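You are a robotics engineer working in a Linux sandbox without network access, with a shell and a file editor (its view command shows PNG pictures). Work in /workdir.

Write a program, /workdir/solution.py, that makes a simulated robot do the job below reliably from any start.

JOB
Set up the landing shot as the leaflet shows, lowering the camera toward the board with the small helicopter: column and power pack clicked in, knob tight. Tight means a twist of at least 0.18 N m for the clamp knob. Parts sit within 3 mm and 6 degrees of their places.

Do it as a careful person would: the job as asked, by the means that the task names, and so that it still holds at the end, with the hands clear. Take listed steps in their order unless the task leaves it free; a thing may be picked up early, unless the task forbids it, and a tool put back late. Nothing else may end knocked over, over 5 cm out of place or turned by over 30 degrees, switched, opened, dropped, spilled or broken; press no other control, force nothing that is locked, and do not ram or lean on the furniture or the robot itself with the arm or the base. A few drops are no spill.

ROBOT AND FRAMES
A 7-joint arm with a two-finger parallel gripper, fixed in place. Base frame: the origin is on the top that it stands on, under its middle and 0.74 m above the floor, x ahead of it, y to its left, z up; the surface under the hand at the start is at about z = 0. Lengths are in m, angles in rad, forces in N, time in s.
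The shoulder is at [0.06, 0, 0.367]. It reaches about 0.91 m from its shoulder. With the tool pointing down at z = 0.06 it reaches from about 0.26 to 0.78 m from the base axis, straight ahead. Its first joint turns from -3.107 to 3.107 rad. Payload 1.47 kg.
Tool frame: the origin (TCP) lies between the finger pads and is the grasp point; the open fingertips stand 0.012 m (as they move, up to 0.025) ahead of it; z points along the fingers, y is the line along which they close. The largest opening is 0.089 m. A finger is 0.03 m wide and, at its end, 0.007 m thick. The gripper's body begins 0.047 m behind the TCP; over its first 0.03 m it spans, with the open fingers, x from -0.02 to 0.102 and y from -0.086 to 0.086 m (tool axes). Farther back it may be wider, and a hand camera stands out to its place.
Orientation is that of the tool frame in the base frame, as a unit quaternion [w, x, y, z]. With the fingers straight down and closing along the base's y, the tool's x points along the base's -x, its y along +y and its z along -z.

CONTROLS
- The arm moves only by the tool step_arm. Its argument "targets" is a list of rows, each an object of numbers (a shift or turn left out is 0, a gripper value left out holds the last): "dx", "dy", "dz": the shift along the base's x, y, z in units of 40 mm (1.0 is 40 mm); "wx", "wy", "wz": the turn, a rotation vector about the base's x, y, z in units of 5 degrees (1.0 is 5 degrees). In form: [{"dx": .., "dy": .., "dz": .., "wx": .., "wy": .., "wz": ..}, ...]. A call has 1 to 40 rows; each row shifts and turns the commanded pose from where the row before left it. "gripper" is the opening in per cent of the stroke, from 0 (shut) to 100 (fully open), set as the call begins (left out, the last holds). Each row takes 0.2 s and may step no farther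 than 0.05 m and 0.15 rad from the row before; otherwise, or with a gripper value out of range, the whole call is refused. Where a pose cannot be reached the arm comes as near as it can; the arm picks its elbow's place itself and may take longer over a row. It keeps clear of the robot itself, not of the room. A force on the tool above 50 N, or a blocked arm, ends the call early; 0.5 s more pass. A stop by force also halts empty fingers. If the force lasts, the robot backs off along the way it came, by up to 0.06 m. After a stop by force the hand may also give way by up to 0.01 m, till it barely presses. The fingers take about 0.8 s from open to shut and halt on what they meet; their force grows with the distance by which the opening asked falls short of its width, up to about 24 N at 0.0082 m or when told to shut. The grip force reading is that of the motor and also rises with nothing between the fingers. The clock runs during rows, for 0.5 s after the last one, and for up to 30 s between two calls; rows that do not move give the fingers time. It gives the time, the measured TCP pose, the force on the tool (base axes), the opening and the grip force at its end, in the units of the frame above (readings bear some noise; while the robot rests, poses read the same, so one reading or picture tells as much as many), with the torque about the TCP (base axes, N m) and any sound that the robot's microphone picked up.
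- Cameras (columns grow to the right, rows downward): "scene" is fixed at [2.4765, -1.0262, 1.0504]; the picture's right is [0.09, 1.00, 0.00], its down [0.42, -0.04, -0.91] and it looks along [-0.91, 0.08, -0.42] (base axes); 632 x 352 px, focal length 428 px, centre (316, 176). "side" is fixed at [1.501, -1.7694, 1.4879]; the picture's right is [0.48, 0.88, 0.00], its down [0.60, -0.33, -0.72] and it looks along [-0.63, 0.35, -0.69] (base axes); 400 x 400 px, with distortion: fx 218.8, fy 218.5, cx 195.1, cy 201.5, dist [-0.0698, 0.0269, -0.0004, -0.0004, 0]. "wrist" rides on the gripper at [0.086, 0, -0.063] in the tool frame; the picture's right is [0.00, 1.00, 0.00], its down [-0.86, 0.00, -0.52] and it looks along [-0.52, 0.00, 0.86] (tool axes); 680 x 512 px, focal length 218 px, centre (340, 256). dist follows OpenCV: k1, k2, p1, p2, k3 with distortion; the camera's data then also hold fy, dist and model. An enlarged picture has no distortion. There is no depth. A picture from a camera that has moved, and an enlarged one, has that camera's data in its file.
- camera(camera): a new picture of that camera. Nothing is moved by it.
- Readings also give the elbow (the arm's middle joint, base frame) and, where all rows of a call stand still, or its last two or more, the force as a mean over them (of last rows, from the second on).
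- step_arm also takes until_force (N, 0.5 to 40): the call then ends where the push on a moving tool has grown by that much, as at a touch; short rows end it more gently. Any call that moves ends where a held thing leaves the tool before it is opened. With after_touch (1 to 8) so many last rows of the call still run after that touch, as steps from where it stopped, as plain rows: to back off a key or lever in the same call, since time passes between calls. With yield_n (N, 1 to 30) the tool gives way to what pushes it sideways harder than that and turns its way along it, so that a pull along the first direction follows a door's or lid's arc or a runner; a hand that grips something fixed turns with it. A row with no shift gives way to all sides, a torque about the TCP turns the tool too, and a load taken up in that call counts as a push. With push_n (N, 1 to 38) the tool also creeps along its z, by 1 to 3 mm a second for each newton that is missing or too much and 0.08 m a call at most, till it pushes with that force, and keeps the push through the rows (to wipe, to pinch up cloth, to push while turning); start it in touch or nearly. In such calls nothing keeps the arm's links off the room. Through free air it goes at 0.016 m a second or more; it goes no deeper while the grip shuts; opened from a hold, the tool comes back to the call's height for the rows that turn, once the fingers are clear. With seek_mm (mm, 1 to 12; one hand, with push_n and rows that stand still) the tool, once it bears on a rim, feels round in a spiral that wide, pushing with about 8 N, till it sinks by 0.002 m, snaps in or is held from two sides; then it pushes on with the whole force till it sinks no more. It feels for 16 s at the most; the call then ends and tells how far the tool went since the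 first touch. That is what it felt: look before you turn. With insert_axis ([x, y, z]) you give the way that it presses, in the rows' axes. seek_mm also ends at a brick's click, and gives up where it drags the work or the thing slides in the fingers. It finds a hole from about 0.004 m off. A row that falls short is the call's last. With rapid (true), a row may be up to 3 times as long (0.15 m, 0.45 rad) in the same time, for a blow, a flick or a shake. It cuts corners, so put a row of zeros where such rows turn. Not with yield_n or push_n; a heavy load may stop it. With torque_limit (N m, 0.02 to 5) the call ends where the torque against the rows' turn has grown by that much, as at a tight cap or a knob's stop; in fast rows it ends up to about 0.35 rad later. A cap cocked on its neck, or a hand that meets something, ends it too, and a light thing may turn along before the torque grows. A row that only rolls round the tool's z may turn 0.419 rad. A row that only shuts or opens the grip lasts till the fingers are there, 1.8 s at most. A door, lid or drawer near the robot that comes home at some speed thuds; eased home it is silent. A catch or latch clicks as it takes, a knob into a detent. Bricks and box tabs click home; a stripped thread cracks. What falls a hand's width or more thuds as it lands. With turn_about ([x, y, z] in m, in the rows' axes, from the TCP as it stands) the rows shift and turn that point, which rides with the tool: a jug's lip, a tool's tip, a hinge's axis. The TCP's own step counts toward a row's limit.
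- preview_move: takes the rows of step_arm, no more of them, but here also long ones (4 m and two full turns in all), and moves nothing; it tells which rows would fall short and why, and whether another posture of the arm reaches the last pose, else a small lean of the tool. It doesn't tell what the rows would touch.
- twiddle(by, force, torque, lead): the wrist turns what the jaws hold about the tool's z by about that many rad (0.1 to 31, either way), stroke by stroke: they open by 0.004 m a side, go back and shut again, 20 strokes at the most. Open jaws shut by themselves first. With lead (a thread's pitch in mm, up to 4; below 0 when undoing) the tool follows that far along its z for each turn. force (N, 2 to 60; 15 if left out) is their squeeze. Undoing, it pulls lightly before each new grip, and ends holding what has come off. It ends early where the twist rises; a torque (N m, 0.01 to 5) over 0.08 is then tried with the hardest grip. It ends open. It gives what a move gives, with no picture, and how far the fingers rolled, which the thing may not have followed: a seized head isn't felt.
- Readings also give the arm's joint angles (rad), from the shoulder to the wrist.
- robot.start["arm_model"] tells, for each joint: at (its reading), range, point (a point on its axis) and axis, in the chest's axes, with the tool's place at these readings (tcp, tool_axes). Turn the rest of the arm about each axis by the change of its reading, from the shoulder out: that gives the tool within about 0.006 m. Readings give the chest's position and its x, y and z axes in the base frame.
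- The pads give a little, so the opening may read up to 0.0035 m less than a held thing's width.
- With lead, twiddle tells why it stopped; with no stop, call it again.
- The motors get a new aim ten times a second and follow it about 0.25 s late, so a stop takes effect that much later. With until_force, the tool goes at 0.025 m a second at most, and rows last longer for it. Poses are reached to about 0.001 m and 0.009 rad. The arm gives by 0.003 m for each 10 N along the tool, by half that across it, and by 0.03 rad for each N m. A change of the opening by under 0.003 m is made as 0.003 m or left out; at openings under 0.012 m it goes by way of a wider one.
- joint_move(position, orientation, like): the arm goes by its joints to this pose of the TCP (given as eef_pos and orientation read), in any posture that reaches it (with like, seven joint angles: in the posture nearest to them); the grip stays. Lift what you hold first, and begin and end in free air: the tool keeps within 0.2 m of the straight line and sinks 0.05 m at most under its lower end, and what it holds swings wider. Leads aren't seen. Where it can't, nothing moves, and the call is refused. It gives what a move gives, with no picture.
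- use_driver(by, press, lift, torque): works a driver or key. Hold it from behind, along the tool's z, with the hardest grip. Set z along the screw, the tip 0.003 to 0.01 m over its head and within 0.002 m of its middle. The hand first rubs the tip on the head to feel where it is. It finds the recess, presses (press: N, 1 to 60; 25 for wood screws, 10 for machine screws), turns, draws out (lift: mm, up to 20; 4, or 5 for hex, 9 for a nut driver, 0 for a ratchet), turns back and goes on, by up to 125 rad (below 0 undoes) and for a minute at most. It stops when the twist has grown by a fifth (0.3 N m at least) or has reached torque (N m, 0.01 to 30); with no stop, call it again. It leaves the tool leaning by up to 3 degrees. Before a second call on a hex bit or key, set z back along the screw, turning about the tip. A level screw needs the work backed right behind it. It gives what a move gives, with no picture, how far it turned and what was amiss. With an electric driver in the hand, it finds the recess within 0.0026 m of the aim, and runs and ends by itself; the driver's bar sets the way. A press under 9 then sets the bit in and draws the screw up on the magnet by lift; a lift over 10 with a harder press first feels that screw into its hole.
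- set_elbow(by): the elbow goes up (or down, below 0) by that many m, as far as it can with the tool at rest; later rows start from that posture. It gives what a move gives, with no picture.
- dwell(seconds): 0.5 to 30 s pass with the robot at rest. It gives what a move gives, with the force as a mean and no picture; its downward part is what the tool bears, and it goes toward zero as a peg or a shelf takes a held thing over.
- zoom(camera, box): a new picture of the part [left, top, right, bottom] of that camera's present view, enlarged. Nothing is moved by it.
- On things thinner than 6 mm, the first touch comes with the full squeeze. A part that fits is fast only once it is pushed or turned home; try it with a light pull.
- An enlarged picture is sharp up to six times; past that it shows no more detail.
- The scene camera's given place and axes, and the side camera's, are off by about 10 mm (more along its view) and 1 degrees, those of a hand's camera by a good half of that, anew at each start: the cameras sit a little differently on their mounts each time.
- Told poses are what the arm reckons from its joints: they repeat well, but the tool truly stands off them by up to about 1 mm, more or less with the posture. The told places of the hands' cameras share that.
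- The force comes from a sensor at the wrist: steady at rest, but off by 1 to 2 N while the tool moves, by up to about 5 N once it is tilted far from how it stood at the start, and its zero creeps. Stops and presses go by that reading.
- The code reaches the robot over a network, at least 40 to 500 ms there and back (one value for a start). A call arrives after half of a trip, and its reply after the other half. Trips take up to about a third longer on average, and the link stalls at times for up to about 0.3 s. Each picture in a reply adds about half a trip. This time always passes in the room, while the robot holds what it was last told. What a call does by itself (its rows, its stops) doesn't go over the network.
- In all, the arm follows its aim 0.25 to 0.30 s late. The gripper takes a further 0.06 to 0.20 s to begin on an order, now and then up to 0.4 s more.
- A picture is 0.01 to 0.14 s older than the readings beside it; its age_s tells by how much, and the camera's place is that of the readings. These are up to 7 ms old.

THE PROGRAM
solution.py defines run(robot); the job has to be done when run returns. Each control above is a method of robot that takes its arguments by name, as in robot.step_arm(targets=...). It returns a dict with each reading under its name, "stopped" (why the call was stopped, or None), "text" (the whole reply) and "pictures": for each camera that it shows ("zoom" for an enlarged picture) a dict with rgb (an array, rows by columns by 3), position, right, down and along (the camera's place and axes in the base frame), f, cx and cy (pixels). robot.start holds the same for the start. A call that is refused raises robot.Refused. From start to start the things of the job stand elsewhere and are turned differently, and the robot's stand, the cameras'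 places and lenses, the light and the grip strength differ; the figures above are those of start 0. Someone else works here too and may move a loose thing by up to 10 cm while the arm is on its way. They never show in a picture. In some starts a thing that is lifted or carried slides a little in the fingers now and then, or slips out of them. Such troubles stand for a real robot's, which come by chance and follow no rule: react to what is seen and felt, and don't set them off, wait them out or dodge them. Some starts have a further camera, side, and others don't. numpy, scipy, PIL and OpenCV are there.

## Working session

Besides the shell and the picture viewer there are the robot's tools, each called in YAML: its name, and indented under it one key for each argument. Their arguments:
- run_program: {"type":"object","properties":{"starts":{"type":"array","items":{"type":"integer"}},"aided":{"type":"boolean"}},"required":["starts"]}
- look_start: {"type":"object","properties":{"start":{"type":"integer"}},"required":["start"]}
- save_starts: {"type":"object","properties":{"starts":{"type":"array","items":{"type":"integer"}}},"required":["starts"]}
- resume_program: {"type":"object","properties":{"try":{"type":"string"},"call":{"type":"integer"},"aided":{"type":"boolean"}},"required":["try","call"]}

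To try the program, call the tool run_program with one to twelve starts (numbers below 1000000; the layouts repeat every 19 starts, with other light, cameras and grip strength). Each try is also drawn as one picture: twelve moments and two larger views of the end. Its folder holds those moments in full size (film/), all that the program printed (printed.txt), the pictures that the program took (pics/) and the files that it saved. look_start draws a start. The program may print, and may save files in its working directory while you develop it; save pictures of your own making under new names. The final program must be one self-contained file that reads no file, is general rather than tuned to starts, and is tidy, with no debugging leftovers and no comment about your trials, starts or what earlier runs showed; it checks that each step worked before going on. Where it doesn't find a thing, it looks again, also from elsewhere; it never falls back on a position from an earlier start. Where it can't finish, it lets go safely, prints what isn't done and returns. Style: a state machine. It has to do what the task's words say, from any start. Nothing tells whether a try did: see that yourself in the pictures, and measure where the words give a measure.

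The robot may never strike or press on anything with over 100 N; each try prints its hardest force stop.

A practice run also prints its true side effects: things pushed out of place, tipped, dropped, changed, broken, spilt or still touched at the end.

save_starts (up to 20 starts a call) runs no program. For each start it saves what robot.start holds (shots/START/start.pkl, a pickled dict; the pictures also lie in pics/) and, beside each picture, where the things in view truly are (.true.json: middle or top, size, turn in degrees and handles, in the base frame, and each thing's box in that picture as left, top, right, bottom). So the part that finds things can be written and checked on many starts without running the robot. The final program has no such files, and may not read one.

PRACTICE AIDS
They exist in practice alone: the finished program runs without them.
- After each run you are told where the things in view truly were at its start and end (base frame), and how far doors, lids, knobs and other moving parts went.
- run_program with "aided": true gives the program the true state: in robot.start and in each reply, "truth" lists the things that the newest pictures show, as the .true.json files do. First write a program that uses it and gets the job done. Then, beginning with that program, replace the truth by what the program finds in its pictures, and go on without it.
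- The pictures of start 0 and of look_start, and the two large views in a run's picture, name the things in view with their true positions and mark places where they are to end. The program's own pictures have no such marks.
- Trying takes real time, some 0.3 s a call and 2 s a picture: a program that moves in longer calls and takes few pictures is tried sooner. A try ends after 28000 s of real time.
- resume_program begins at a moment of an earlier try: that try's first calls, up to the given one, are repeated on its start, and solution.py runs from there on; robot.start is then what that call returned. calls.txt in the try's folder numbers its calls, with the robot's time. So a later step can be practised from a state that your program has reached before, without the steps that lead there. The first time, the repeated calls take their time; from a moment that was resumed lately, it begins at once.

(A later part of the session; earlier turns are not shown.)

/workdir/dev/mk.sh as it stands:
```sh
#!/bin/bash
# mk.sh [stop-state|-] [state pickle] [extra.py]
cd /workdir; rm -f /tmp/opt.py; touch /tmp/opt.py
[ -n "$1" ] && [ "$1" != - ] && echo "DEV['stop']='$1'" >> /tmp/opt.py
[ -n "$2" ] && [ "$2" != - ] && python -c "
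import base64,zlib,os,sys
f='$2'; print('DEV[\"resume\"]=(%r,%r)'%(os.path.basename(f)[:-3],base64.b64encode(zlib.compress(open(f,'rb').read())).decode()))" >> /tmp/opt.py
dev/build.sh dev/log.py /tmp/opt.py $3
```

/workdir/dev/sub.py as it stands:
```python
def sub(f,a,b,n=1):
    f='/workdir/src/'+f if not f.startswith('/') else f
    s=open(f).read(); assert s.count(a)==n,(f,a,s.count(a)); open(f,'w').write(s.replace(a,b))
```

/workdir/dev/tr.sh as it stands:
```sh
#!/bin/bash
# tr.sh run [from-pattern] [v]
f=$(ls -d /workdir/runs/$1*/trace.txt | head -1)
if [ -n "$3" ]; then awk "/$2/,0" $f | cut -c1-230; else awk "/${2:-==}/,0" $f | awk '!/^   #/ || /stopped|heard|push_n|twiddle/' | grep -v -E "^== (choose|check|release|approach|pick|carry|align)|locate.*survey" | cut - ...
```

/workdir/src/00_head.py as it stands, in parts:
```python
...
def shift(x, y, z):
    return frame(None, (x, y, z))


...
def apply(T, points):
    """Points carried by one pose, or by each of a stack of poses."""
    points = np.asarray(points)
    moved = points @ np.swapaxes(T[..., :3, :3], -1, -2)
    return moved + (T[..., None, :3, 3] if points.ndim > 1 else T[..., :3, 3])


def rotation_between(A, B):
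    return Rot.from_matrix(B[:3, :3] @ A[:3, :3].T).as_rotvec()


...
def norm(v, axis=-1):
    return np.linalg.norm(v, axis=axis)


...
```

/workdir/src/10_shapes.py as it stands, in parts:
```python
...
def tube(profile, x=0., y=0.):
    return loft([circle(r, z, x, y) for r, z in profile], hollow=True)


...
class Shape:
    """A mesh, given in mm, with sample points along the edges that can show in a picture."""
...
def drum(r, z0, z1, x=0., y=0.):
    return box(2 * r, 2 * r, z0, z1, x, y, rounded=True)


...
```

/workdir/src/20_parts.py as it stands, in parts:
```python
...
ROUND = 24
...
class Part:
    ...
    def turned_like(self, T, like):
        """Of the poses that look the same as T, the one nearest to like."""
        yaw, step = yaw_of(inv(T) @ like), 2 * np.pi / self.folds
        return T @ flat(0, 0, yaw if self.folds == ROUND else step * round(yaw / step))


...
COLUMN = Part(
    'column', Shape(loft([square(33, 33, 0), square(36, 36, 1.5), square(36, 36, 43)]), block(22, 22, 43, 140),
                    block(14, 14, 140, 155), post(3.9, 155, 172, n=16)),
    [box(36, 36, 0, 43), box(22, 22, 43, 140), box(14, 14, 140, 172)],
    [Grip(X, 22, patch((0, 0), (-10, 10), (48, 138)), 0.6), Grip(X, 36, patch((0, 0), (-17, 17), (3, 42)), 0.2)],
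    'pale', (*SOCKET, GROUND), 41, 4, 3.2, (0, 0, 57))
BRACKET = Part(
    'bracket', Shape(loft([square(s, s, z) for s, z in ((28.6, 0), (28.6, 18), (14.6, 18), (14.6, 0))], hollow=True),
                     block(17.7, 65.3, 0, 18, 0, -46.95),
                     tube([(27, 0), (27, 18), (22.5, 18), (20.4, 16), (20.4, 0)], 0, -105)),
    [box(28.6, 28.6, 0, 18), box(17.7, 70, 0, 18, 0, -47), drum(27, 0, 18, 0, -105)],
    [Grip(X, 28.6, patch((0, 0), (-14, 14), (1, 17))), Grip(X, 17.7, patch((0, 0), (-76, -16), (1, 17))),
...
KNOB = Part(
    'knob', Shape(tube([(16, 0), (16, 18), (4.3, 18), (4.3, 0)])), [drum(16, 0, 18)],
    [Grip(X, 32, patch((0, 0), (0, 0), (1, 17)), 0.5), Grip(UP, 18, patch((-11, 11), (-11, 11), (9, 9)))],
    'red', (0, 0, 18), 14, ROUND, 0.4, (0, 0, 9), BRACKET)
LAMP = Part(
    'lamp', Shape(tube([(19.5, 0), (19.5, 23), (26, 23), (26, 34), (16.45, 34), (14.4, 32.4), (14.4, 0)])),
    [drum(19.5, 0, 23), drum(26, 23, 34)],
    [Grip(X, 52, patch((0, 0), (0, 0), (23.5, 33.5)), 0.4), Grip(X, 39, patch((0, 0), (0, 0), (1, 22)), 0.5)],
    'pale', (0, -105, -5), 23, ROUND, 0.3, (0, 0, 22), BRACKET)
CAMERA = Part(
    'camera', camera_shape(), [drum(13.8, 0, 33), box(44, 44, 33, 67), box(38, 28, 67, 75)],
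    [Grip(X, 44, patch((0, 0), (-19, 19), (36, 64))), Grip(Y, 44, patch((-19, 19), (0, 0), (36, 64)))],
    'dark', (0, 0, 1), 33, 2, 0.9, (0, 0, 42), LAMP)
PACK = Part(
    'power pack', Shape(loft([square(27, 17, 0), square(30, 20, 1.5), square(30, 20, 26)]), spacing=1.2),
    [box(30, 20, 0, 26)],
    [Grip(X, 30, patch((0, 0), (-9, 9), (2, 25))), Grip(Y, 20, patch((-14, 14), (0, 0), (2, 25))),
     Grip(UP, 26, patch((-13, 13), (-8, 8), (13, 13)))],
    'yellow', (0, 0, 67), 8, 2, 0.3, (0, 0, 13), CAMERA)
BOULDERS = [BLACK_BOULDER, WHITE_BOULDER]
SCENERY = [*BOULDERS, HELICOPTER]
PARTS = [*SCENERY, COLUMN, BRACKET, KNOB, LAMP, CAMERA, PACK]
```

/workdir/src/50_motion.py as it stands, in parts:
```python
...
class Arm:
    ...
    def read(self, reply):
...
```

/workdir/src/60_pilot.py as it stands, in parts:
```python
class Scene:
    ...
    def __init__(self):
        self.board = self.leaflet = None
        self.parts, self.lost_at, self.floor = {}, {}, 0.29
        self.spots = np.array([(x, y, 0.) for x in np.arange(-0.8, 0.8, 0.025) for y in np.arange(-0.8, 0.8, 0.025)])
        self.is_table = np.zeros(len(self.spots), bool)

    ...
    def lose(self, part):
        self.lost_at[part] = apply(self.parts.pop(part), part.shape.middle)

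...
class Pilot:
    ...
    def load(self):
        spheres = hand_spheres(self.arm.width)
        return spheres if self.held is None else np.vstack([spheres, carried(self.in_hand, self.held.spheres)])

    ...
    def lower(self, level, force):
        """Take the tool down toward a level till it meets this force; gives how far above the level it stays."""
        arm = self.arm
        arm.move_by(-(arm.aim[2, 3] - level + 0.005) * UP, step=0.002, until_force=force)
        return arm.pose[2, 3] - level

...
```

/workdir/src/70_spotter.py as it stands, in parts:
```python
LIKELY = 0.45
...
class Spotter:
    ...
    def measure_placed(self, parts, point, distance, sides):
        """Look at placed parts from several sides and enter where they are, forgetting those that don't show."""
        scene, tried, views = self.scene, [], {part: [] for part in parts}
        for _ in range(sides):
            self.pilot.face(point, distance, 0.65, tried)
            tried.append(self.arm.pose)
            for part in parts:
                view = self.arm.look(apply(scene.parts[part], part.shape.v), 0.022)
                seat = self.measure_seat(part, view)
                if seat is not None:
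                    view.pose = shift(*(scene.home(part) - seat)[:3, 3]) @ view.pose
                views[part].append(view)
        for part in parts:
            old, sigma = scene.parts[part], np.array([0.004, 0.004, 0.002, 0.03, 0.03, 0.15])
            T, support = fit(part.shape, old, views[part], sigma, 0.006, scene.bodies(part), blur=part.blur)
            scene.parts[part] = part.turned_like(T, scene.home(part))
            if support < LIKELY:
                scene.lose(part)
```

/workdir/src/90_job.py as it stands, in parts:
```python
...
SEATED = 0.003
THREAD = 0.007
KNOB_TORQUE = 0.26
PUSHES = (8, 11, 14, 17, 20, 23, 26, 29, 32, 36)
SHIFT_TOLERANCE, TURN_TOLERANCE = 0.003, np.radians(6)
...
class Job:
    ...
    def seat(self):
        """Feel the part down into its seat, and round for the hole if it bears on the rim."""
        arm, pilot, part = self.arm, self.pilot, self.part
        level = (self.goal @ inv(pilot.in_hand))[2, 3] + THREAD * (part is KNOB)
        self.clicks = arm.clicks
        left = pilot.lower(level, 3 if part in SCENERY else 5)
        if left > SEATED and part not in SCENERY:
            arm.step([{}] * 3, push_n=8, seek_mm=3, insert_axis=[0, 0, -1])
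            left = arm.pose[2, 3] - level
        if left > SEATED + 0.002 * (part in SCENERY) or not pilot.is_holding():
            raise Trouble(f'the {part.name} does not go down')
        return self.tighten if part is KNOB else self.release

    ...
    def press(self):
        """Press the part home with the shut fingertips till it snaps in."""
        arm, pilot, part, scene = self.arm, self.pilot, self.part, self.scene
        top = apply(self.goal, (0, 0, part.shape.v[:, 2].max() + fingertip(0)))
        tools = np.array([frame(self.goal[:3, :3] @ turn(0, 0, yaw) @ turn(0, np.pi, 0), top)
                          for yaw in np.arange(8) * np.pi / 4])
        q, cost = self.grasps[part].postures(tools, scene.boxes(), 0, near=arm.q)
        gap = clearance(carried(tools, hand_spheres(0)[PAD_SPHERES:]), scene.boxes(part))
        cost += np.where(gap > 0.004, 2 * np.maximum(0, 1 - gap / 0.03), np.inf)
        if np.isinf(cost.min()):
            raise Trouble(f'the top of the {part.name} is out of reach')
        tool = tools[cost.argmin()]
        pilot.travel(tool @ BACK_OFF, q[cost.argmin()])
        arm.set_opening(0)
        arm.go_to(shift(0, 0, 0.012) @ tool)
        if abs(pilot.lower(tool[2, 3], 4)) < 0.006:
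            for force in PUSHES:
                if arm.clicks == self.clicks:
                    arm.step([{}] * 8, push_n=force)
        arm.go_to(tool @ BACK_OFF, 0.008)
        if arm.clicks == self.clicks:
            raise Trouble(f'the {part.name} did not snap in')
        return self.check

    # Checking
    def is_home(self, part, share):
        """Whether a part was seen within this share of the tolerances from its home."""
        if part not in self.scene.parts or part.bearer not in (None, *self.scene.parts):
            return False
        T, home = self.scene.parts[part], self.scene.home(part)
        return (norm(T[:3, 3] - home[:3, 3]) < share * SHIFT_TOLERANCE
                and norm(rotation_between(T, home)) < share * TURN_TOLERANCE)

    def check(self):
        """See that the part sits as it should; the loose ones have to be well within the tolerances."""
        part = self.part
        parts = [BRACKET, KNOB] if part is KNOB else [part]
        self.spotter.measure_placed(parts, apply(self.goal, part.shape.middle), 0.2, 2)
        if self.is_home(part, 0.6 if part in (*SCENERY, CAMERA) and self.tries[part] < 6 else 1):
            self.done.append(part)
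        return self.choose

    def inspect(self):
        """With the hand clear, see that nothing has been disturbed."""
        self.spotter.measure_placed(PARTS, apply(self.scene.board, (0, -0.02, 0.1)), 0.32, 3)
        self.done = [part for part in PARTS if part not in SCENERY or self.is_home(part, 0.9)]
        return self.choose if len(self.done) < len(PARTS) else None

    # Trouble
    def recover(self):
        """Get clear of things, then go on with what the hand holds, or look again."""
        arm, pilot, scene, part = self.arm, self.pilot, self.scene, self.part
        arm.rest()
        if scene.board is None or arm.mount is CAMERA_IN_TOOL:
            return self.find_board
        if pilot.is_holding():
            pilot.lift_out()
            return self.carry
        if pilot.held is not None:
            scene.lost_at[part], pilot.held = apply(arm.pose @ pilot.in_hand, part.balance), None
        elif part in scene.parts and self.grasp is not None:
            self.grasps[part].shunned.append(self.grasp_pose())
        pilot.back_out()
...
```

```bash
cd /workdir && ls pics runs | head -80; dev/tr.sh 022 | head -120
```

```text
pics:
leaf0.png
leaf1.png
leaf2.png
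m.png
m1.png
wr0.png
wr1.png

runs:
002_start4
003_start4
004_start4
005_start10
007_start11
008_start4
009_start1
010_start4
011_start0
011_start11
012_start9
013_start0
013_start16
013_start21
013_start22
013_start24
013_start26
013_start31
013_start32
013_start33
013_start37
014_start1
015_start1
016_start1
017_start1
018_start1
019_start1
020_start1
021_start1
022_start1
== tighten_knob t 0 call 203 cpu 4
  seat v001_check_knob sup 0.72 change [-0.8  1.3  0.1] -0.0
  seat v002_check_knob sup 0.82 change [ 0.4  1.6 -0.1] 0.1
  seat v003_check_knob sup 0.61 change [-0.5  0.3  0.2] 0.0
  seat v004_check_knob sup 0.77 change [ 0.2  0.5 -0.1] -0.1
  placed bracket 0.73 off [ 0.8 -0.   0.2] [-0.4 -0.6 -0.5] err [-0.1 -1.2 -0.1] -0.5 tilt 0
  placed knob 0.86 off [-0.5 -0.6  0.3] [-0.5 -1.1 -0. ] err [-0.3 -0.8 -0.2] -93.5 tilt 0
  locate v006_approach_lamp lamp 0.8 err [-0.8  0.4  0.7] 56.7
  locate v007_pick_lamp lamp 0.81 err [-0.5  0.4  1. ] 49.2
  held v008_carry_lamp sup 0.68 0.68 2 change [-0.6  0.4  0.1] [-0.2  0.3 -0. ] err [-0.2 -0.2  1.5] 48.2
  held v009_align_lamp sup 0.63 0.63 2 change [-0.  0. -0.] [ 0.  0. -0.] err [-0.2  0.4  0.9] 48.5
  seat v009_align_lamp sup 0.76 change [-0.5  0.7  0.6] 0.5
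  held v010_align_lamp sup 0.65 0.65 2 change [0. 0. 0.] [-0. -0.  0.] err [0.1 0.  1.3] 48.4
  seat v010_align_lamp sup 0.7 change [-0.5  0.7  0.5] 0.3
== seat_lamp t 509.9 call 230 cpu 10
   #231 step_arm 18 [  0.   0. -36.] {'until_force': 5} -> [369.3 324.8 204.2] F [0.5 0.1 0.2] T [  0.  40. -10.] w 50.7 stopped in row 17: touch
  left 1.3
  seat v011_check_lamp sup 0.74 change [-0.1  0.5 -0.1] -0.3
  seat v012_check_lamp sup 0.79 change [-0.3  0.9  0.7] 0.4
  placed lamp 0.66 off [-0.  -0.4  0.4] [ 0.4 -0.6 -0. ] err [ 0.5 -1.  -0.3] 93.5 tilt 0
  locate v014_approach_camera camera 0.66 err [-0.9  0.3 -0.1] -0.0
  locate v015_pick_camera camera 0.65 err [-1.2  0.1  0. ] -180.0
  held v016_carry_camera sup 0.74 0.75 2 change [ 0.8 -0.4  0.5] [-0.8  1.  -0.1] err [-0.4 -0.1  1.2] -0.1
  held v017_align_camera sup 0.75 0.75 2 change [-0.1  0.2 -0. ] [0.1 0.1 0.1] err [0.5 0.3 1.1] 0.8
  seat v017_align_camera sup 0.73 change [0.  1.1 0.9] 0.0
  held v018_align_camera sup 0.73 0.74 2 change [ 0.1 -0.1  0. ] [-0.1 -0.  -0. ] err [0.5 0.3 0.8] -0.1
  seat v018_align_camera sup 0.66 change [0.  1.2 0.9] 0.0
== seat_camera t 543.5 call 255 cpu 13
   #256 step_arm 24 [  0.    0.  -46.1] {'until_force': 5} -> [370.3 324.  224.7] F [0.6 0.5 1.2] T [-140.   70.    0.] w 44.0 stopped in row 24: touch
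  left 2.1
  seat v019_check_camera sup 0.77 change [0.7 2.1 0. ] -0.0
  seat v020_check_camera sup 0.83 change [1.1 1.9 0.2] -0.0
  placed camera 0.66 off [-0.2  1.   1.8] [ 0.8 -0.1 -0.5] err [-0.5 -0.4 -0. ] -179.9 tilt 0
  locate v022_approach_camera camera 0.67 err [0.3 0.6 0.1] -180.0
  locate v023_pick_camera camera 0.66 err [0.3 0.7 0.1] -179.9
  held v024_carry_camera sup 0.68 0.68 2 change [-0.4  0.1  0.7] [-0.2  0.1 -0. ] err [0.4 0.1 1.1] -179.9
  held v025_align_camera sup 0.62 0.62 2 change [ 0.  -0.3 -0. ] [-0.2 -0.   0.1] err [-0.4  0.1  1. ] -179.3
  seat v025_align_camera sup 0.75 change [0.4 1.6 0.7] 0.0
  held v026_align_camera sup 0.63 0.63 2 change [0.  0.3 0. ] [ 0.2 -0.   0. ] err [-0.2  0.1  0.8] -179.3
  seat v026_align_camera sup 0.73 change [0.5 1.5 0.4] -0.0
== seat_camera t 578.2 call 280 cpu 15
   #281 step_arm 24 [  0.    0.  -46.1] {'until_force': 5} -> [370.5 325.4 220.6] F [0.5 0.4 0.1] T [10. 20.  0.] w 44.0 stopped in row 22: touch
  left 2.4
  seat v027_check_camera sup 0.8 change [0.7 1.  0.3] -0.0
  seat v028_check_camera sup 0.85 change [0.3 0.5 0.1] -0.0
  placed camera 0.67 off [ 0.6 -0.7  1.7] [-0.4 -0.5 -0.1] err [-0.  -1.2 -0.1] 179.5 tilt 0
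  locate v030_approach_camera camera 0.75 err [-0.1  0.5  0.2] -0.2
  locate v031_pick_camera camera 0.74 err [0.2 0.3 0. ] -0.2
  held v032_carry_camera sup 0.68 0.69 2 change [-1.1  0.3  0.7] [0.2 1.5 0.1] err [-0.6  0.6  1.2] -0.1
  held v033_align_camera sup 0.68 0.69 2 change [-0.1  0.1 -0. ] [ 0.1  0.  -0. ] err [0.3 0.4 0.9] 0.4
  seat v033_align_camera sup 0.7 change [0.1 1.7 0.6] -0.0
  held v034_align_camera sup 0.69 0.69 2 change [0.  0.1 0. ] [ 0.1 -0.  -0. ] err [0.  0.3 1.2] 0.3
  seat v034_align_camera sup 0.69 change [0.3 1.6 0.5] -0.0
== seat_camera t 612.6 call 305 cpu 19
   #306 step_arm 23 [  0.    0.  -45.9] {'until_force': 5} -> [369.  326.1 220.1] F [ 0.4  0.3 -0.1] T [-40.  50.   0.] w 44.0 stopped in row 21: touch
  left 2.4
  seat v035_check_camera sup 0.79 change [ 0.6  2.7 -0. ] 0.0
  seat v036_check_camera sup 0.83 change [1.2 2.4 0.1] -0.0
  placed camera 0.67 off [-0.6  0.8  1.8] [ 0.8 -0.  -0.3] err [-1.  -1.6  0. ] -179.7 tilt 0
  locate v038_approach_camera camera 0.66 err [-0.2 -0.2  0.1] -179.7
  locate v039_pick_camera camera 0.65 err [-0.1  0.   0.3] -179.7
  held v040_carry_camera sup 0.68 0.68 2 change [-0.2  0.1  0.5] [-0.2 -0.   0. ] err [-0.1  0.4  0.9] -179.7
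  held v041_align_camera sup 0.64 0.64 2 change [-0.1 -0.4 -0. ] [-0.2  0.1 -0. ] err [-0.1  0.1  1.7] -179.7
  seat v041_align_camera sup 0.76 change [0.4 1.7 0.8] 0.0
  held v042_align_camera sup 0.63 0.63 2 change [0.  0.3 0. ] [ 0.2 -0.   0. ] err [0.3 0.8 1.2] -179.7
  seat v042_align_camera sup 0.75 change [0.5 1.7 0.5] 0.0
== seat_camera t 646.2 call 330 cpu 22
   #331 step_arm 23 [  0.   0. -46.] {'until_force': 5} -> [370.1 326.1 220.7] F [ 0.  -0.2 -0.2] T [  0.   0. -10.] w 44.0 stopped in row 21: touch
  left 2.2
  seat v043_check_camera sup 0.79 change [0.5 1.6 0.3] -0.0
  seat v044_check_camera sup 0.83 change [0.4 0.8 0.3] -0.0
  placed camera 0.67 off [ 0.5 -0.4  1.6] [-0.5 -0.5 -0.4] err [-0.2 -2.  -0.2] -179.9 tilt 0
  locate v046_approach_power-pack power pack 1.18 err [0.2 0.5 1. ] 
  locate v047_pick_power-pack power pack 1.26 err [1.1 0.2 1.1] 
  held v048_carry_power-pack sup 0.87 0.92 2 change [ 1.5  0.9 -0.6] [ 0.2 -0.3  0.1] err [1.1 1.3 0.2] 
  held v049_align_power-pack sup 0.95 0.96 2 change [ 0.  -0.2  0.2] [-0.1  0.  -0. ] err [ 0.8 -0.9 -1. ] -179.9
  seat v049_align_power-pack sup 0.61 change [ 1.1 -0.3 -0.2] -0.0
  held v050_align_power-pack sup 0.96 0.98 2 change [ 0. -0.  0.] [ 0. -0. -0.] err [ 0.4 -1.3 -0.9] -180.0
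  seat v050_align_power-pack sup 0.55 change [ 0.2 -0.4 -0. ] 0.0
== seat_power-pack t 687.6 call 358 cpu 24
   #359 step_arm 11 [  0.   0. -21.] {'until_force': 5} -> [369.8 306.9 257.1] F [-1.2 -0.9  3.7] T [-400.  -10. -270.] w 30.0 stopped in row 9: touch
  left 4.4
   #360 step_arm 3 [0 0 0] {'push_n': 8, 'seek_mm': 3, 'insert_axis': [0, 0, -1]} -> [370.3 304.9 254.2] F [-1.2 -0.7 10.2] T [-200.  -50. -270.] w 30.0 the tool went since the first touch: [0.0007, -
== press_power-pack t 711.0 call 362 cpu 24
   #369 step_arm 9 [  0.   0. -17.] {'until_force': 4} -> [369.9 324.  279. ] F [0.  0.3 0.4] T [-30.  60.   0.] w 0.0 stopped in row 6: touch
  left 5.2
   #370 step_arm 8 [0 0 0] {'push_n': 8} -> [370.  326.3 276.9] F [-1.4  1.7  6.2] T [30. 80.  0.] w 0.0 
   #371 step_arm 8 [0 0 0] {'push_n': 11} -> [370.6 327.  276.6] F [-2.2  1.4 10.3] T [  0. 120. -20.] w 0.0 
   #372 step_arm 8 [0 0 0] {'push_n': 14} -> [370.5 326.8 272.4] F [-2.   1.4 11.9] T [-30.  70. -10.] w 0.0 heard: snap
  seat v051_check_power-pack sup 0.7 change [ 1.4 -0.6 -0.7] 2.2
  seat v052_check_power-pack sup 0.7 change [ 0.1  0.8 -0. ] 2.6
  placed power pack 0.91 off [ 0.4  0.3 -0. ] [-0.1 -0.1  2.5] err [-0.1  0.6  1.3] -179.4 tilt 0
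== inspect_ t 740.4 call 377 cpu 25
  seat v053_inspect_ sup 0.84 change [ 0.8 -0.9 -0.3] 0.0
  seat v054_inspect_ sup 0.89 change [ 1.1 -0.5 -0.2] 0.1
  seat v055_inspect_ sup 0.83 change [ 1.  -0.4 -0. ] 0.1
  seat v056_inspect_ sup 0.83 change [ 1.  -0.2 -0.1] 0.0
  seat v057_inspect_ sup 0.76 change [0.9 0.3 0.2] -0.1
  seat v058_inspect_ sup 0.75 change [0.4 0.2 0.2] 0.4
  seat v059_inspect_ sup 0.63 change [ 0.9 -0.3 -0. ] 0.3
  seat v060_inspect_ sup 0.79 change [ 1.9 -0.1  0. ] -0.0
  seat v061_inspect_ sup 0.77 change [ 1.9 -0.1 -0.1] 2.3
  seat v062_inspect_ sup 0.84 change [ 0.6  0.3 -0.1] -0.0
  seat v063_inspect_ sup 0.7 change [ 0.5  0.2 -0.1] -0.1
  seat v064_inspect_ sup 0.83 change [ 0.5  0.3 -0.3] -0.1
  seat v065_inspect_ sup 0.79 change [ 0.4  0.1 -0.5] -0.1
  seat v066_inspect_ sup 0.65 change [ 0.2  1.4 -0. ] -0.1
  seat v067_inspect_ sup 0.82 change [-0.6  1.8 -0.1] 0.2
  seat v068_inspect_ sup 0.72 change [ 0.2  1.  -0.2] 0.3
  seat v069_inspect_ sup 0.71 change [1.1 0.9 0.1] -0.0
  seat v070_inspect_ sup 0.69 change [ 0.6 -0.  -0.7] 2.4
  seat v071_inspect_ sup 0.83 change [ 0.6 -0.3 -0.3] -0.1
  seat v072_inspect_ sup 0.79 change [ 0.5 -0.4 -0.2] -0.0
  seat v073_inspect_ sup 0.81 change [ 0.3 -0.5 -0.5] 0.0
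  seat v074_inspect_ sup 0.81 change [ 0.4 -0.4 -0.3] 0.0
  seat v075_inspect_ sup 0.86 change [0.2 0.7 0. ] 0.1
  seat v076_inspect_ sup 0.75 change [-0.3  0.9  0.2] 0.4
  seat v077_inspect_ sup 0.68 change [ 0.2  0.4 -0.2] 0.4
  seat v078_inspect_ sup 0.77 change [1.  0.5 0.1] -0.0
  seat v079_inspect_ sup 0.6 change [0.8 0.1 0.1] 2.5
```

View /workdir/pics/leaf1.png

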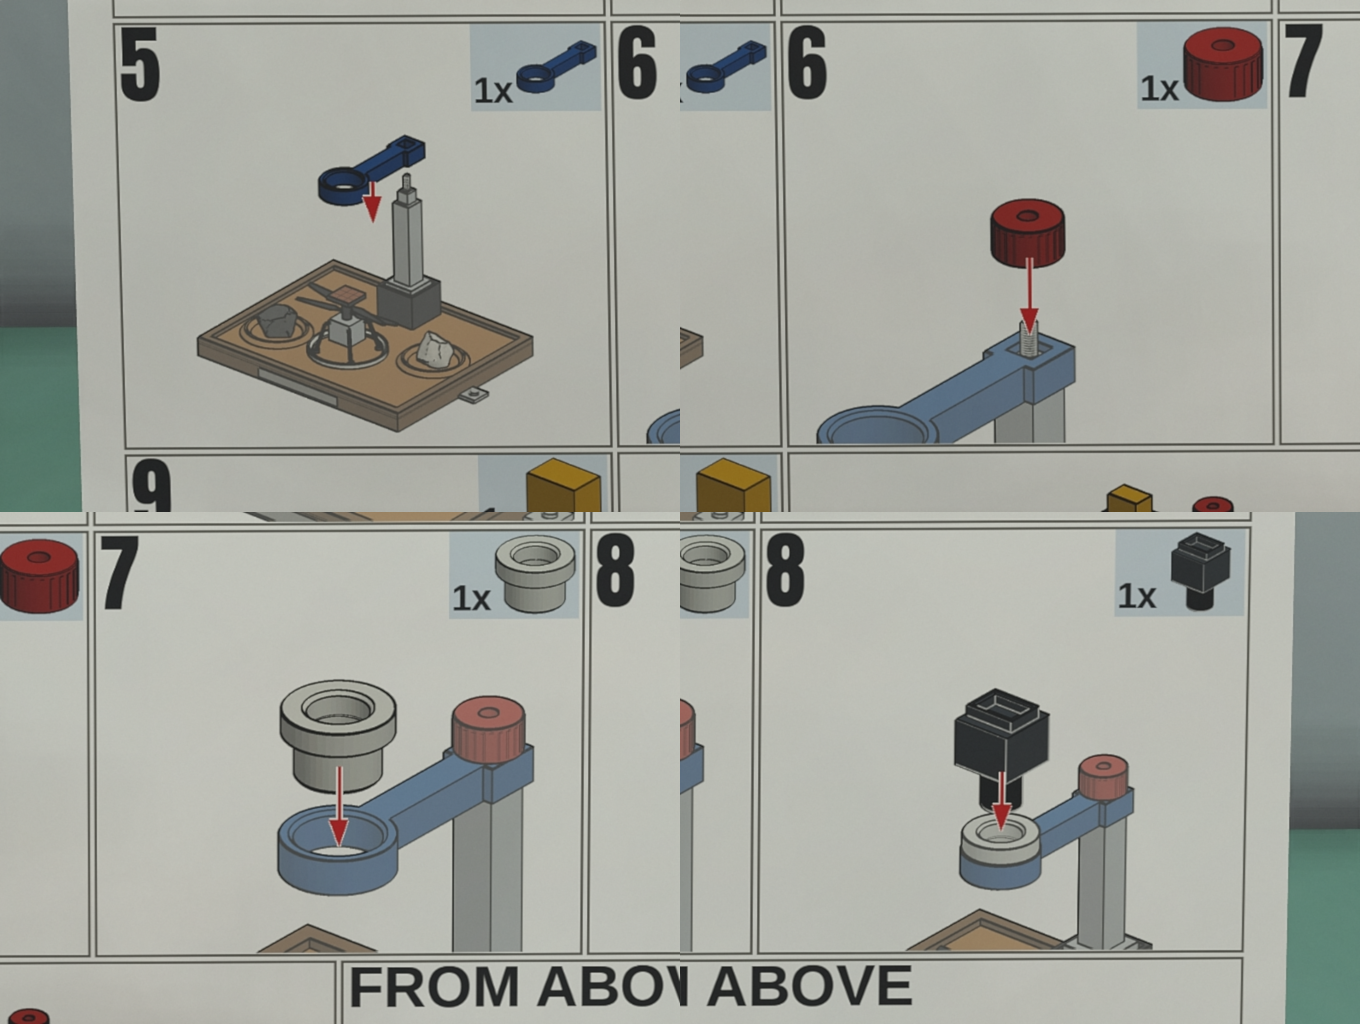

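```bash
cd /workdir && dev/tr.sh 022 | tail -14; ls runs/022_start1 | head -30; cat runs/022_start1/printed.txt | head; python - <<'E'
import json,glob
T={}
for f in glob.glob('/workdir/shots/1/pics/*.true.json'):
    d=json.load(open(f))
    for t in d['things']: T[t['name']]=t
for t in T.values(): print({k:v for k,v in t.items() if k!='box'})
E
```

```text
  seat v075_inspect_ sup 0.86 change [0.2 0.7 0. ] 0.1
  seat v076_inspect_ sup 0.75 change [-0.3  0.9  0.2] 0.4
  seat v077_inspect_ sup 0.68 change [ 0.2  0.4 -0.2] 0.4
  seat v078_inspect_ sup 0.77 change [1.  0.5 0.1] -0.0
  seat v079_inspect_ sup 0.6 change [0.8 0.1 0.1] 2.5
  placed black boulder 0.8 off [ 0.5 -0.5  1.2] [-0.2 -0.7 -2.6] err [-0.9  0.1  1.9] 0.6 tilt 0
  placed white boulder 0.93 off [ 0.8 -2.5  0. ] [0.1 0.4 0.3] err [-0.6  0.   0.4] -0.6 tilt 0
  placed helicopter 0.67 off [ 0.1 -0.1  0.2] [ 0. -0. -0.] err [-0.2  0.2 -0.1] -179.9 tilt 0
  placed column 0.82 off [-0.1 -0.1  1.1] [-0.   0.2 -0.1] err [-0.1  0.6  1.1] 0.1 tilt 0
  placed bracket 0.73 off [-0.3 -1.1 -1. ] [-0.2  0.8 89.9] err [-0.1 -1.3  0.8] -0.0 tilt 0
  placed knob 0.81 off [ 0.1 -0.5 -0.5] [-0.7  0.1 -0. ] err [ 0.  -0.7 -0.4] -93.0 tilt 0
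  placed lamp 0.69 off [ 1.6 -0.2 -0.9] [ 0.5 -2.5  0. ] err [ 0.6  0.1 -0.6] 90.0 tilt 0
  placed camera 0.66 off [-1.2 -0.6  1.1] [ 0.1 -0.9  1.7] err [-0.5 -0.5 -0.9] -179.3 tilt 0
  placed power pack 0.92 off [0.8 0.9 0.2] [-0.1  0.1 -0.2] err [-0.1  0.4  0.8] -179.5 tilt 0
calls.txt
film
film.png
pics
printed.txt
s203_check_knob.pk
s203_tighten_knob.pk
s210_approach_lamp.pk
s210_choose_knob.pk
s215_pick_lamp.pk
s222_carry_lamp.pk
s226_align_lamp.pk
s230_seat_lamp.pk
s231_release_lamp.pk
s233_check_lamp.pk
s237_approach_camera.pk
s237_choose_lamp.pk
s241_pick_camera.pk
s248_carry_camera.pk
s251_align_camera.pk
s255_seat_camera.pk
s256_release_camera.pk
s258_check_camera.pk
s263_approach_camera.pk
s263_choose_camera.pk
s267_pick_camera.pk
s274_carry_camera.pk
s276_align_camera.pk
s280_seat_camera.pk
s281_release_camera.pk
The landing shot is set up.
end t 755.0 calls 407 cpu 29 troubles 0
{'name': 'black boulder', 'centre': [0.238, 0.651, 0.015], 'size': [0.042, 0.035, 0.03], 'yaw': -82.0, 'tilt': 0, 'foot_top_z': [0.0, 0.03]}
{'name': 'white boulder', 'centre': [0.068, 0.678, 0.015], 'size': [0.042, 0.034, 0.03], 'yaw': -50.0, 'tilt': 0, 'foot_top_z': [0.0, 0.03]}
{'name': 'small helicopter', 'centre': [0.314, 0.625, 0.035], 'size': [0.124, 0.055, 0.069], 'yaw': 100.0, 'tilt': 0, 'foot_top_z': [0.0, 0.069]}
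{'name': 'camera bracket', 'centre': [0.365, 0.145, 0.009], 'size': [0.054, 0.146, 0.018], 'yaw': -6.0, 'tilt': 0, 'foot_top_z': [0.0, 0.018]}
{'name': 'ring lamp', 'centre': [0.271, 0.205, 0.017], 'size': [0.052, 0.052, 0.034], 'yaw': -102.0, 'tilt': 0, 'foot_top_z': [0.0, 0.034]}
{'name': 'descent camera', 'centre': [0.089, 0.302, 0.038], 'size': [0.044, 0.044, 0.075], 'yaw': -51.0, 'tilt': 0, 'foot_top_z': [0.0, 0.075]}
{'name': 'column', 'centre': [0.098, 0.536, 0.015], 'size': [0.036, 0.036, 0.172], 'yaw': 54.0, 'tilt': 94, 'foot_top_z': [-0.009, 0.039]}
{'name': 'power pack', 'centre': [0.477, 0.21, 0.01], 'size': [0.03, 0.02, 0.026], 'yaw': -63.0, 'tilt': 90, 'foot_top_z': [0.0, 0.02]}
{'name': 'camera rig leaflet', 'centre': [0.542, 0.511, 0.133], 'size': [0.42, 0.193, 0.265], 'yaw': -97.0, 'tilt': 0, 'foot_top_z': [0.0, 0.265]}
```

```bash
cd /workdir && for r in 016 017 020 021; do echo "--- $r"; dev/tr.sh $r | grep -v -E "locate|held|seat v" | head -40; done
```

```text
--- 016
== find_board_ t 0 call 0 cpu 4
== calibrate_ t 0 call 1 cpu 4
== find_leaflet_ t 28.5 call 16 cpu 7
== survey_ t 32.7 call 18 cpu 8
Traceback (most recent call last):
  File "solution.py", line 1708, in _m
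    try: r=_mh(self,view,*a,**k)
           ~~~^^^^^^^^^^^^^^^^^^
ValueError: not enough values to unpack (expected 2, got 1)

During handling of the above exception, another exception occurred:

Traceback (most recent call last):
  File "solution.py", line 1751, in run
    try: job.run(state)
         ~~~~~~~^^^^^^^
  File "solution.py", line 1411, in run
    state = state()
  File "solution.py", line 1739, in g
    try: return f(job)
                ~^^^^^
  File "solution.py", line 1547, in carry
  File "solution.py", line 1711, in _m
IndexError: list index out of range

--- 017
== seat_black-boulder t 67.8 call 51 cpu 4
   #52 step_arm 10 [  0.    0.  -19.9] {'until_force': 3} -> [251.9 515.8  54.5] F [0.3 0.3 0. ] T [20.  0.  0.] w 33.6 stopped in row 9: touch
  left 1.6
== seat_white-boulder t 98.1 call 73 cpu 6
   #74 step_arm 11 [  0.    0.  -20.2] {'until_force': 3} -> [305.9 345.   50.5] F [-0.1  0.1 -0.6] T [-20.  10.   0.] w 42.0 stopped in row 11: touch
  left -0.8
== seat_helicopter t 127.7 call 97 cpu 9
   #98 step_arm 11 [  0.    0.  -20.1] {'until_force': 3} -> [265.2 431.6  98.4] F [-0.2  0.   0.3] T [ 10.  10. -10.] w 29.7 stopped in row 11: touch
  left 0.5
== seat_column t 158.9 call 119 cpu 11
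   #120 step_arm 27 [  0.    0.  -53.9] {'until_force': 5} -> [369.5 411.5 100.5] F [ 0.1  1.2 -0.2] T [-560.    0.  -50.] w 22.1 stopped in row 26: touch
  left 1.9
== press_column t 167.7 call 122 cpu 11
   #128 step_arm 9 [  0.    0.  -17.1] {'until_force': 4} -> [370.4 430.1 216. ] F [0.3 0.4 0.6] T [-70.  60. -10.] w 0.0 stopped in row 8: touch
  left 2.1
   #129 step_arm 8 [0 0 0] {'push_n': 8} -> [371.  430.9 215.7] F [-0.2 -0.   7.2] T [-20.  10. -10.] w 0.0 
   #130 step_arm 8 [0 0 0] {'push_n': 11} -> [371.5 431.2 215.6] F [-0.7 -1.  10.7] T [-90.  40. -10.] w 0.0 
   #131 step_arm 8 [0 0 0] {'push_n': 14} -> [371.9 431.1 215.4] F [-1.1 -2.4 13.6] T [-120.   60.    0.] w 0.0 
   #132 step_arm 8 [0 0 0] {'push_n': 17} -> [372.  431.3 215.4] F [-2.  -3.9 16.8] T [-110.   90.    0.] w 0.0 
   #133 step_arm 8 [0 0 0] {'push_n': 20} -> [372.1 431.4 215.3] F [-3.1 -5.4 19.8] T [-160.  110.    0.] w 0.0 
   #134 step_arm 8 [0 0 0] {'push_n': 23} -> [371.7 431.9 214.5] F [-3.5 -5.  22.2] T [-230.  150.    0.] w 0.0 heard: snap
== seat_bracket t 218.9 call 155 cpu 15
   #156 step_arm 23 [  0.   0. -45.] {'until_force': 5} -> [370.  430.1 189.5] F [0.  0.2 0.1] T [ 10.  50. -10.] w 28.3 stopped in row 22: touch
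  left 1.8
   REFUSED joint_move was refused: it found no way there; nothing moved
  TROUBLE joint_move was refused: it found no way there; nothing moved
== recover_knob t 253.1 call 174 cpu 23
--- 020
   REFUSED it found no way there; nothing moved {'position': [0.5383614503482256, 0.2084190750416514, 0.25282334164402265], 'orientation': [-0.04598486590690002, 0.8984087535481435, -0.093098902003324
== seat_knob t 266.4 call 181 cpu 4
   #182 step_arm 14 [  0.    0.  -27.5] {'until_force': 5} -> [369.8 430.  219. ] F [-0.5  2.5 -1. ] T [ 60.  30. -10.] w 31.1 stopped in row 8: touch
  left 12.1
== tighten_knob t 268.6 call 182 cpu 4
   #185 twiddle 0 [0 0 0] {'by': 6, 'force': 15, 'torque': 0.25, 'lead': 1.25} -> [369.6 430.4 218.8] F [0.1 0.5 0. ] T [-40.  30. -10.] w 47.3 fingers rolled: 6.004 | strokes: 3
{'name': 'clamp knob', 'centre': [0.37, 0.43, 0.191], 'size': [0.032, 0.032, 0.018], 'yaw': 121.0, 'tilt': 0, 'foot_top_z': [0.182, 0.2]} [0.37, 0.371, 0.164] 298.3
   #187 twiddle 0 [0 0 0] {'by': 6, 'force': 15, 'torque': 0.25, 'lead': 1.25} -> [369.7 430.  217.9] F [ 0.   0.5 -0. ] T [-40.   0.   0.] w 47.3 fingers rolled: 6.004 | strokes: 3
{'name': 'clamp knob', 'centre': [0.37, 0.43, 0.19], 'size': [0.032, 0.032, 0.018], 'yaw': 138.0, 'tilt': 0, 'foot_top_z': [0.181, 0.199]} [0.37, 0.371, 0.164] 327.6
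   #189 twiddle 0 [0 0 0] {'by': 6, 'force': 15, 'torque': 0.25, 'lead': 1.25} -> [369.8 430.1 216.3] F [ 0.1  0.3 -0.1] T [-10.  60. -10.] w 47.3 fingers rolled: 6.004 | strokes: 3
{'name': 'clamp knob', 'centre': [0.37, 0.43, 0.189], 'size': [0.032, 0.032, 0.018], 'yaw': 154.0, 'tilt': 0, 'foot_top_z': [0.18, 0.198]} [0.37, 0.371, 0.164] 357.2
   #191 twiddle 0 [0 0 0] {'by': 6, 'force': 15, 'torque': 0.25, 'lead': 1.25} -> [370.  429.7 214.7] F [0.3 0.5 0.1] T [-50.  50.   0.] w 47.3 fingers rolled: 6.004 | strokes: 3
{'name': 'clamp knob', 'centre': [0.37, 0.43, 0.188], 'size': [0.032, 0.032, 0.018], 'yaw': 169.0, 'tilt': 0, 'foot_top_z': [0.179, 0.197]} [0.37, 0.371, 0.164] 385.9
time_s: 385.9
eef_pos: [0.37, 0.4297, 0.2147]
orientation: [-0.016, 0.975, -0.223, 0.003]
contact_force: [0.4, 0.4, 0.3]
mean force: [0.35, 0.47, 0.14]
ft_torque: [-0.05, 0.05, 0.0]
width: 0.0473
finger_force: 0.0
joint angles: [0.754, 0.316, 0.202, 1.993, -0.077, 0.81, 1.447]
elbow: [0.1549, 0.1029, 0.63]
chest position: [0.0003, 0.0, 0.3671]
chest axes: [[1.0, 0.0, 0.0], [0.0, 1.0, 0.0], [0.0, 0.0, 1.0]]
fingers rolled: 6.004
strokes: 3
--- 021
== tighten_knob t 0 call 192 cpu 4
   #193 twiddle 0 [0 0 0] {'by': 4, 'force': 15, 'torque': 0.3, 'lead': 1.25} -> [369.2 430.5 210.5] F [ 0.3  0.4 -0.2] T [-40.  30. -10.] w 47.3 fingers rolled: 3.997 | strokes: 2
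[0.37, 0.43, 0.187] -58.0 {'name': 'camera bracket', 'centre': [0.37, 0.371, 0.164], 'size': [0.054, 0.146, 0.018], 'yaw': 0.0, 'tilt': 3, 'foot_top_z': [0.151, 0.178]} 406.5
   #195 twiddle 0 [0 0 0] {'by': 4, 'force': 15, 'torque': 0.3, 'lead': 1.25} -> [369.8 429.1 211.4] F [ 0.1  0.6 -0.3] T [-50.  40. -10.] w 47.3 fingers rolled: 3.997 | strokes: 3
[0.37, 0.43, 0.186] 74.0 {'name': 'camera bracket', 'centre': [0.37, 0.371, 0.165], 'size': [0.054, 0.146, 0.018], 'yaw': 0.0, 'tilt': 3, 'foot_top_z': [0.152, 0.177]} 433.4
   #197 twiddle 0 [0 0 0] {'by': 4, 'force': 15, 'torque': 0.3, 'lead': 1.25} -> [369.6 429.6 210.7] F [ 0.4  0.5 -0.1] T [-60.  80. -10.] w 47.3 fingers rolled: 3.997 | strokes: 3
[0.37, 0.43, 0.185] -155.0 {'name': 'camera bracket', 'centre': [0.37, 0.371, 0.166], 'size': [0.054, 0.146, 0.018], 'yaw': 0.0, 'tilt': 1, 'foot_top_z': [0.156, 0.176]} 452.4
   #199 twiddle 0 [0 0 0] {'by': 4, 'force': 15, 'torque': 0.3, 'lead': 1.25} -> [369.5 429.6 210.3] F [ 0.3  0.6 -0. ] T [-30.  30. -10.] w 47.3 fingers rolled: 1.379 | strokes: 3 | stopped: the twis
[0.37, 0.43, 0.185] 93.0 {'name': 'camera bracket', 'centre': [0.37, 0.372, 0.167], 'size': [0.054, 0.146, 0.018], 'yaw': 0.0, 'tilt': 0, 'foot_top_z': [0.158, 0.176]} 467.8
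time_s: 467.8
eef_pos: [0.3695, 0.4296, 0.2103]
orientation: [0.02, -0.633, 0.774, 0.012]
contact_force: [0.3, 0.2, -0.1]
mean force: [0.33, 0.58, -0.04]
ft_torque: [-0.03, 0.03, -0.01]
width: 0.0473
finger_force: 0.1
joint angles: [0.923, 0.307, 0.019, 2.012, 0.009, 0.775, 2.707]
elbow: [0.1429, 0.1109, 0.63]
chest position: [0.0003, 0.0, 0.3671]
chest axes: [[1.0, 0.0, 0.0], [0.0, 1.0, 0.0], [0.0, 0.0, 1.0]]
fingers rolled: 1.379
strokes: 3
stopped: the twist at the wrist rose to the torque asked for ['stopped', 'text', 'time_s', 'eef_pos', 'orientation', 'contact_force', 'mean force', 'ft_torque', 'width', 'finger_force', 'joint angles'
```

```bash
cd /workdir && dev/tr.sh 020 align_knob v | head -24
```

```text
== align_knob t 263.6 call 177 cpu 4
  held v002_align_knob sup 0.78 0.82 13 change [ 0.   0.1 -0.4] [-0.3 -0.   0. ] err [-0.4  2.  -0.4] 70.1
  seat v002_align_knob sup [0.52] change [0.4 1.7 0.1] 0.3
   #179 step_arm 3 [  0.4   1.4 -21.6]  -> [369.6 430.3 229.4] F [ 0.3  0.5 -0.3] T [-60.  40.   0.] w 31.6 
  held v003_align_knob sup 0.83 0.84 2 change [ 0.  -0.1  0. ] [-0.  0. -0.] err [-0.4  1.3  0.3] 70.1
  seat v003_align_knob sup [0.55] change [0.4 0.  0. ] 0.4
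   #181 step_arm 1 [ 0.1 -1.6 -0. ]  -> [370.3 429.1 229.5] F [ 0.4  0.6 -0.4] T [-80.  40. -10.] w 31.6 
== seat_knob t 266.4 call 181 cpu 4
   #182 step_arm 14 [  0.    0.  -27.5] {'until_force': 5} -> [369.8 430.  219. ] F [-0.5  2.5 -1. ] T [ 60.  30. -10.] w 31.1 stopped in row 8: touch
  left 12.1
== tighten_knob t 268.6 call 182 cpu 4
   #183 step_arm 3 [0 0 0]  -> [370.  429.9 220. ] F [ 0.1  3.  -0.5] T [ 20.   0. -10.] w 31.1 
   #185 twiddle 0 [0 0 0] {'by': 6, 'force': 15, 'torque': 0.25, 'lead': 1.25} -> [369.6 430.4 218.8] F [0.1 0.5 0. ] T [-40.  30. -10.] w 47.3 fingers rolled: 6.004 | strokes: 3
{'name': 'clamp knob', 'centre': [0.37, 0.43, 0.191], 'size': [0.032, 0.032, 0.018], 'yaw': 121.0, 'tilt': 0, 'foot_top_z': [0.182, 0.2]} [0.37, 0.371, 0.164] 298.3
   #187 twiddle 0 [0 0 0] {'by': 6, 'force': 15, 'torque': 0.25, 'lead': 1.25} -> [369.7 430.  217.9] F [ 0.   0.5 -0. ] T [-40.   0.   0.] w 47.3 fingers rolled: 6.004 | strokes: 3
{'name': 'clamp knob', 'centre': [0.37, 0.43, 0.19], 'size': [0.032, 0.032, 0.018], 'yaw': 138.0, 'tilt': 0, 'foot_top_z': [0.181, 0.199]} [0.37, 0.371, 0.164] 327.6
   #189 twiddle 0 [0 0 0] {'by': 6, 'force': 15, 'torque': 0.25, 'lead': 1.25} -> [369.8 430.1 216.3] F [ 0.1  0.3 -0.1] T [-10.  60. -10.] w 47.3 fingers rolled: 6.004 | strokes: 3
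{'name': 'clamp knob', 'centre': [0.37, 0.43, 0.189], 'size': [0.032, 0.032, 0.018], 'yaw': 154.0, 'tilt': 0, 'foot_top_z': [0.18, 0.198]} [0.37, 0.371, 0.164] 357.2
   #191 twiddle 0 [0 0 0] {'by': 6, 'force': 15, 'torque': 0.25, 'lead': 1.25} -> [370.  429.7 214.7] F [0.3 0.5 0.1] T [-50.  50.   0.] w 47.3 fingers rolled: 6.004 | strokes: 3
{'name': 'clamp knob', 'centre': [0.37, 0.43, 0.188], 'size': [0.032, 0.032, 0.018], 'yaw': 169.0, 'tilt': 0, 'foot_top_z': [0.179, 0.197]} [0.37, 0.371, 0.164] 385.9
time_s: 385.9
eef_pos: [0.37, 0.4297, 0.2147]
orientation: [-0.016, 0.975, -0.223, 0.003]
contact_force: [0.4, 0.4, 0.3]
```

```bash
cd /workdir && python - <<'E'
exec(open('dev/sub.py').read())
sub('20_parts.py',"Shape(tube([(19.5, 0), (19.5, 23), (26, 23), (26, 34), (16.45, 34), (14.4, 32.4), (14.4, 0)])),\n    [drum(19.5, 0, 23), drum(26, 23, 34)],","Shape(tube([(19.5, 0), (19.5, 22.5), (26, 22.5), (26, 34), (16.45, 34), (14.4, 32.4), (14.4, 0)])),\n    [drum(19.5, 0, 22), drum(26, 22, 34)],")
sub('20_parts.py',"(0, -105, -5), 23, ROUND","(0, -105, -4), 22, ROUND")
sub('20_parts.py',"'dark', (0, 0, 1), 33, 2","'dark', (0, 0, 2), 32, 2")
sub('20_parts.py',"'yellow', (0, 0, 67), 8, 2","'yellow', (0, 0, 66.5), 8.5, 2")
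sub('90_job.py',"THREAD = 0.007\n","PROUD = collections.defaultdict(float, {COLUMN: 0.001, KNOB: 0.007, PACK: 0.0035})\n")
sub('90_job.py',"+ THREAD * (part is KNOB)","+ PROUD[part]")
sub('90_job.py',"if abs(pilot.lower(tool[2, 3], 4)) < 0.006:","if abs(pilot.lower(tool[2, 3] + PROUD[part], 4)) < 0.005:")
a=open('src/90_job.py').read()
i=a.index("    # Checking"); j=a.index("    # Trouble\n")
a=a[:i]+'''    # Checking
    def is_home(self, part, share):
        """Whether a part was seen at its home: within this share of the tolerances where it is free to stray."""
        scene = self.scene
        if part not in scene.parts or part.bearer not in (None, *scene.parts):
            return False
        T, home = scene.parts[part], scene.home(part)
        shifted = norm(T[:3, 3] - home[:3, 3]) / SHIFT_TOLERANCE
        turned_off = norm(rotation_between(T, home)) / TURN_TOLERANCE
        if part in SCENERY:
            return max(shifted, turned_off) < share
        return part in scene.fast or shifted < 1.5 and turned_off < (share if part is CAMERA else 1.5)

    def check(self):
        """See that the part sits as it should, and well within the tolerances."""
        part, scene = self.part, self.scene
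        parts = [BRACKET, KNOB] if part is KNOB else [part]
        if part in PROUD:
            scene.fast.update(parts)
        self.spotter.measure_placed(parts, apply(self.goal, part.shape.middle), 0.2, 2)
        if self.is_home(part, 0.6 if self.tries[part] < 6 else 0.9):
            self.done.append(part)
        return self.choose

    def inspect(self):
        """With the hand clear, see that nothing has been disturbed."""
        self.spotter.measure_placed(PARTS, apply(self.scene.board, (0, -0.02, 0.1)), 0.32, 3)
        self.done = [part for part in PARTS if part not in SCENERY or self.is_home(part, 1)]
        return self.choose if len(self.done) < len(PARTS) else None

'''+a[j:]
open('src/90_job.py','w').write(a)
sub('90_job.py',"PROUD = collections.defaultdict(float, {COLUMN: 0.001, KNOB: 0.007, PACK: 0.0035})\n","PROUD = {COLUMN: 0.001, KNOB: 0.007, PACK: 0.0035}  # how high these rest till they are made fast\n")
sub('90_job.py',"+ PROUD[part]\n        self.clicks","+ PROUD.get(part, 0)\n        self.clicks")
sub('60_pilot.py',"self.parts, self.lost_at, self.floor = {}, {}, 0.29","self.parts, self.lost_at, self.fast, self.floor = {}, {}, set(), 0.29")
sub('60_pilot.py',"        self.lost_at[part] = apply(self.parts.pop(part), part.shape.middle)","        if part not in self.fast:\n            self.lost_at[part] = apply(self.parts.pop(part), part.shape.middle)")
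sub('70_spotter.py',"""            scene.parts[part] = part.turned_like(T, scene.home(part))
            if support < LIKELY:
                scene.lose(part)""","""            scene.parts[part] = part.turned_like(T if support > LIKELY else old, homes[part])
            if support <= LIKELY:
                scene.lose(part)""")
sub('70_spotter.py',"""        scene, tried, views = self.scene, [], {part: [] for part in parts}
""","""        scene, tried, views = self.scene, [], {part: [] for part in parts}
        homes = {part: scene.home(part) for part in parts}
""")
sub('70_spotter.py',"shift(*(scene.home(part) - seat)[:3, 3])","shift(*(homes[part] - seat)[:3, 3])")
E
dev/mk.sh - -
```

```text
1910 solution.py
```

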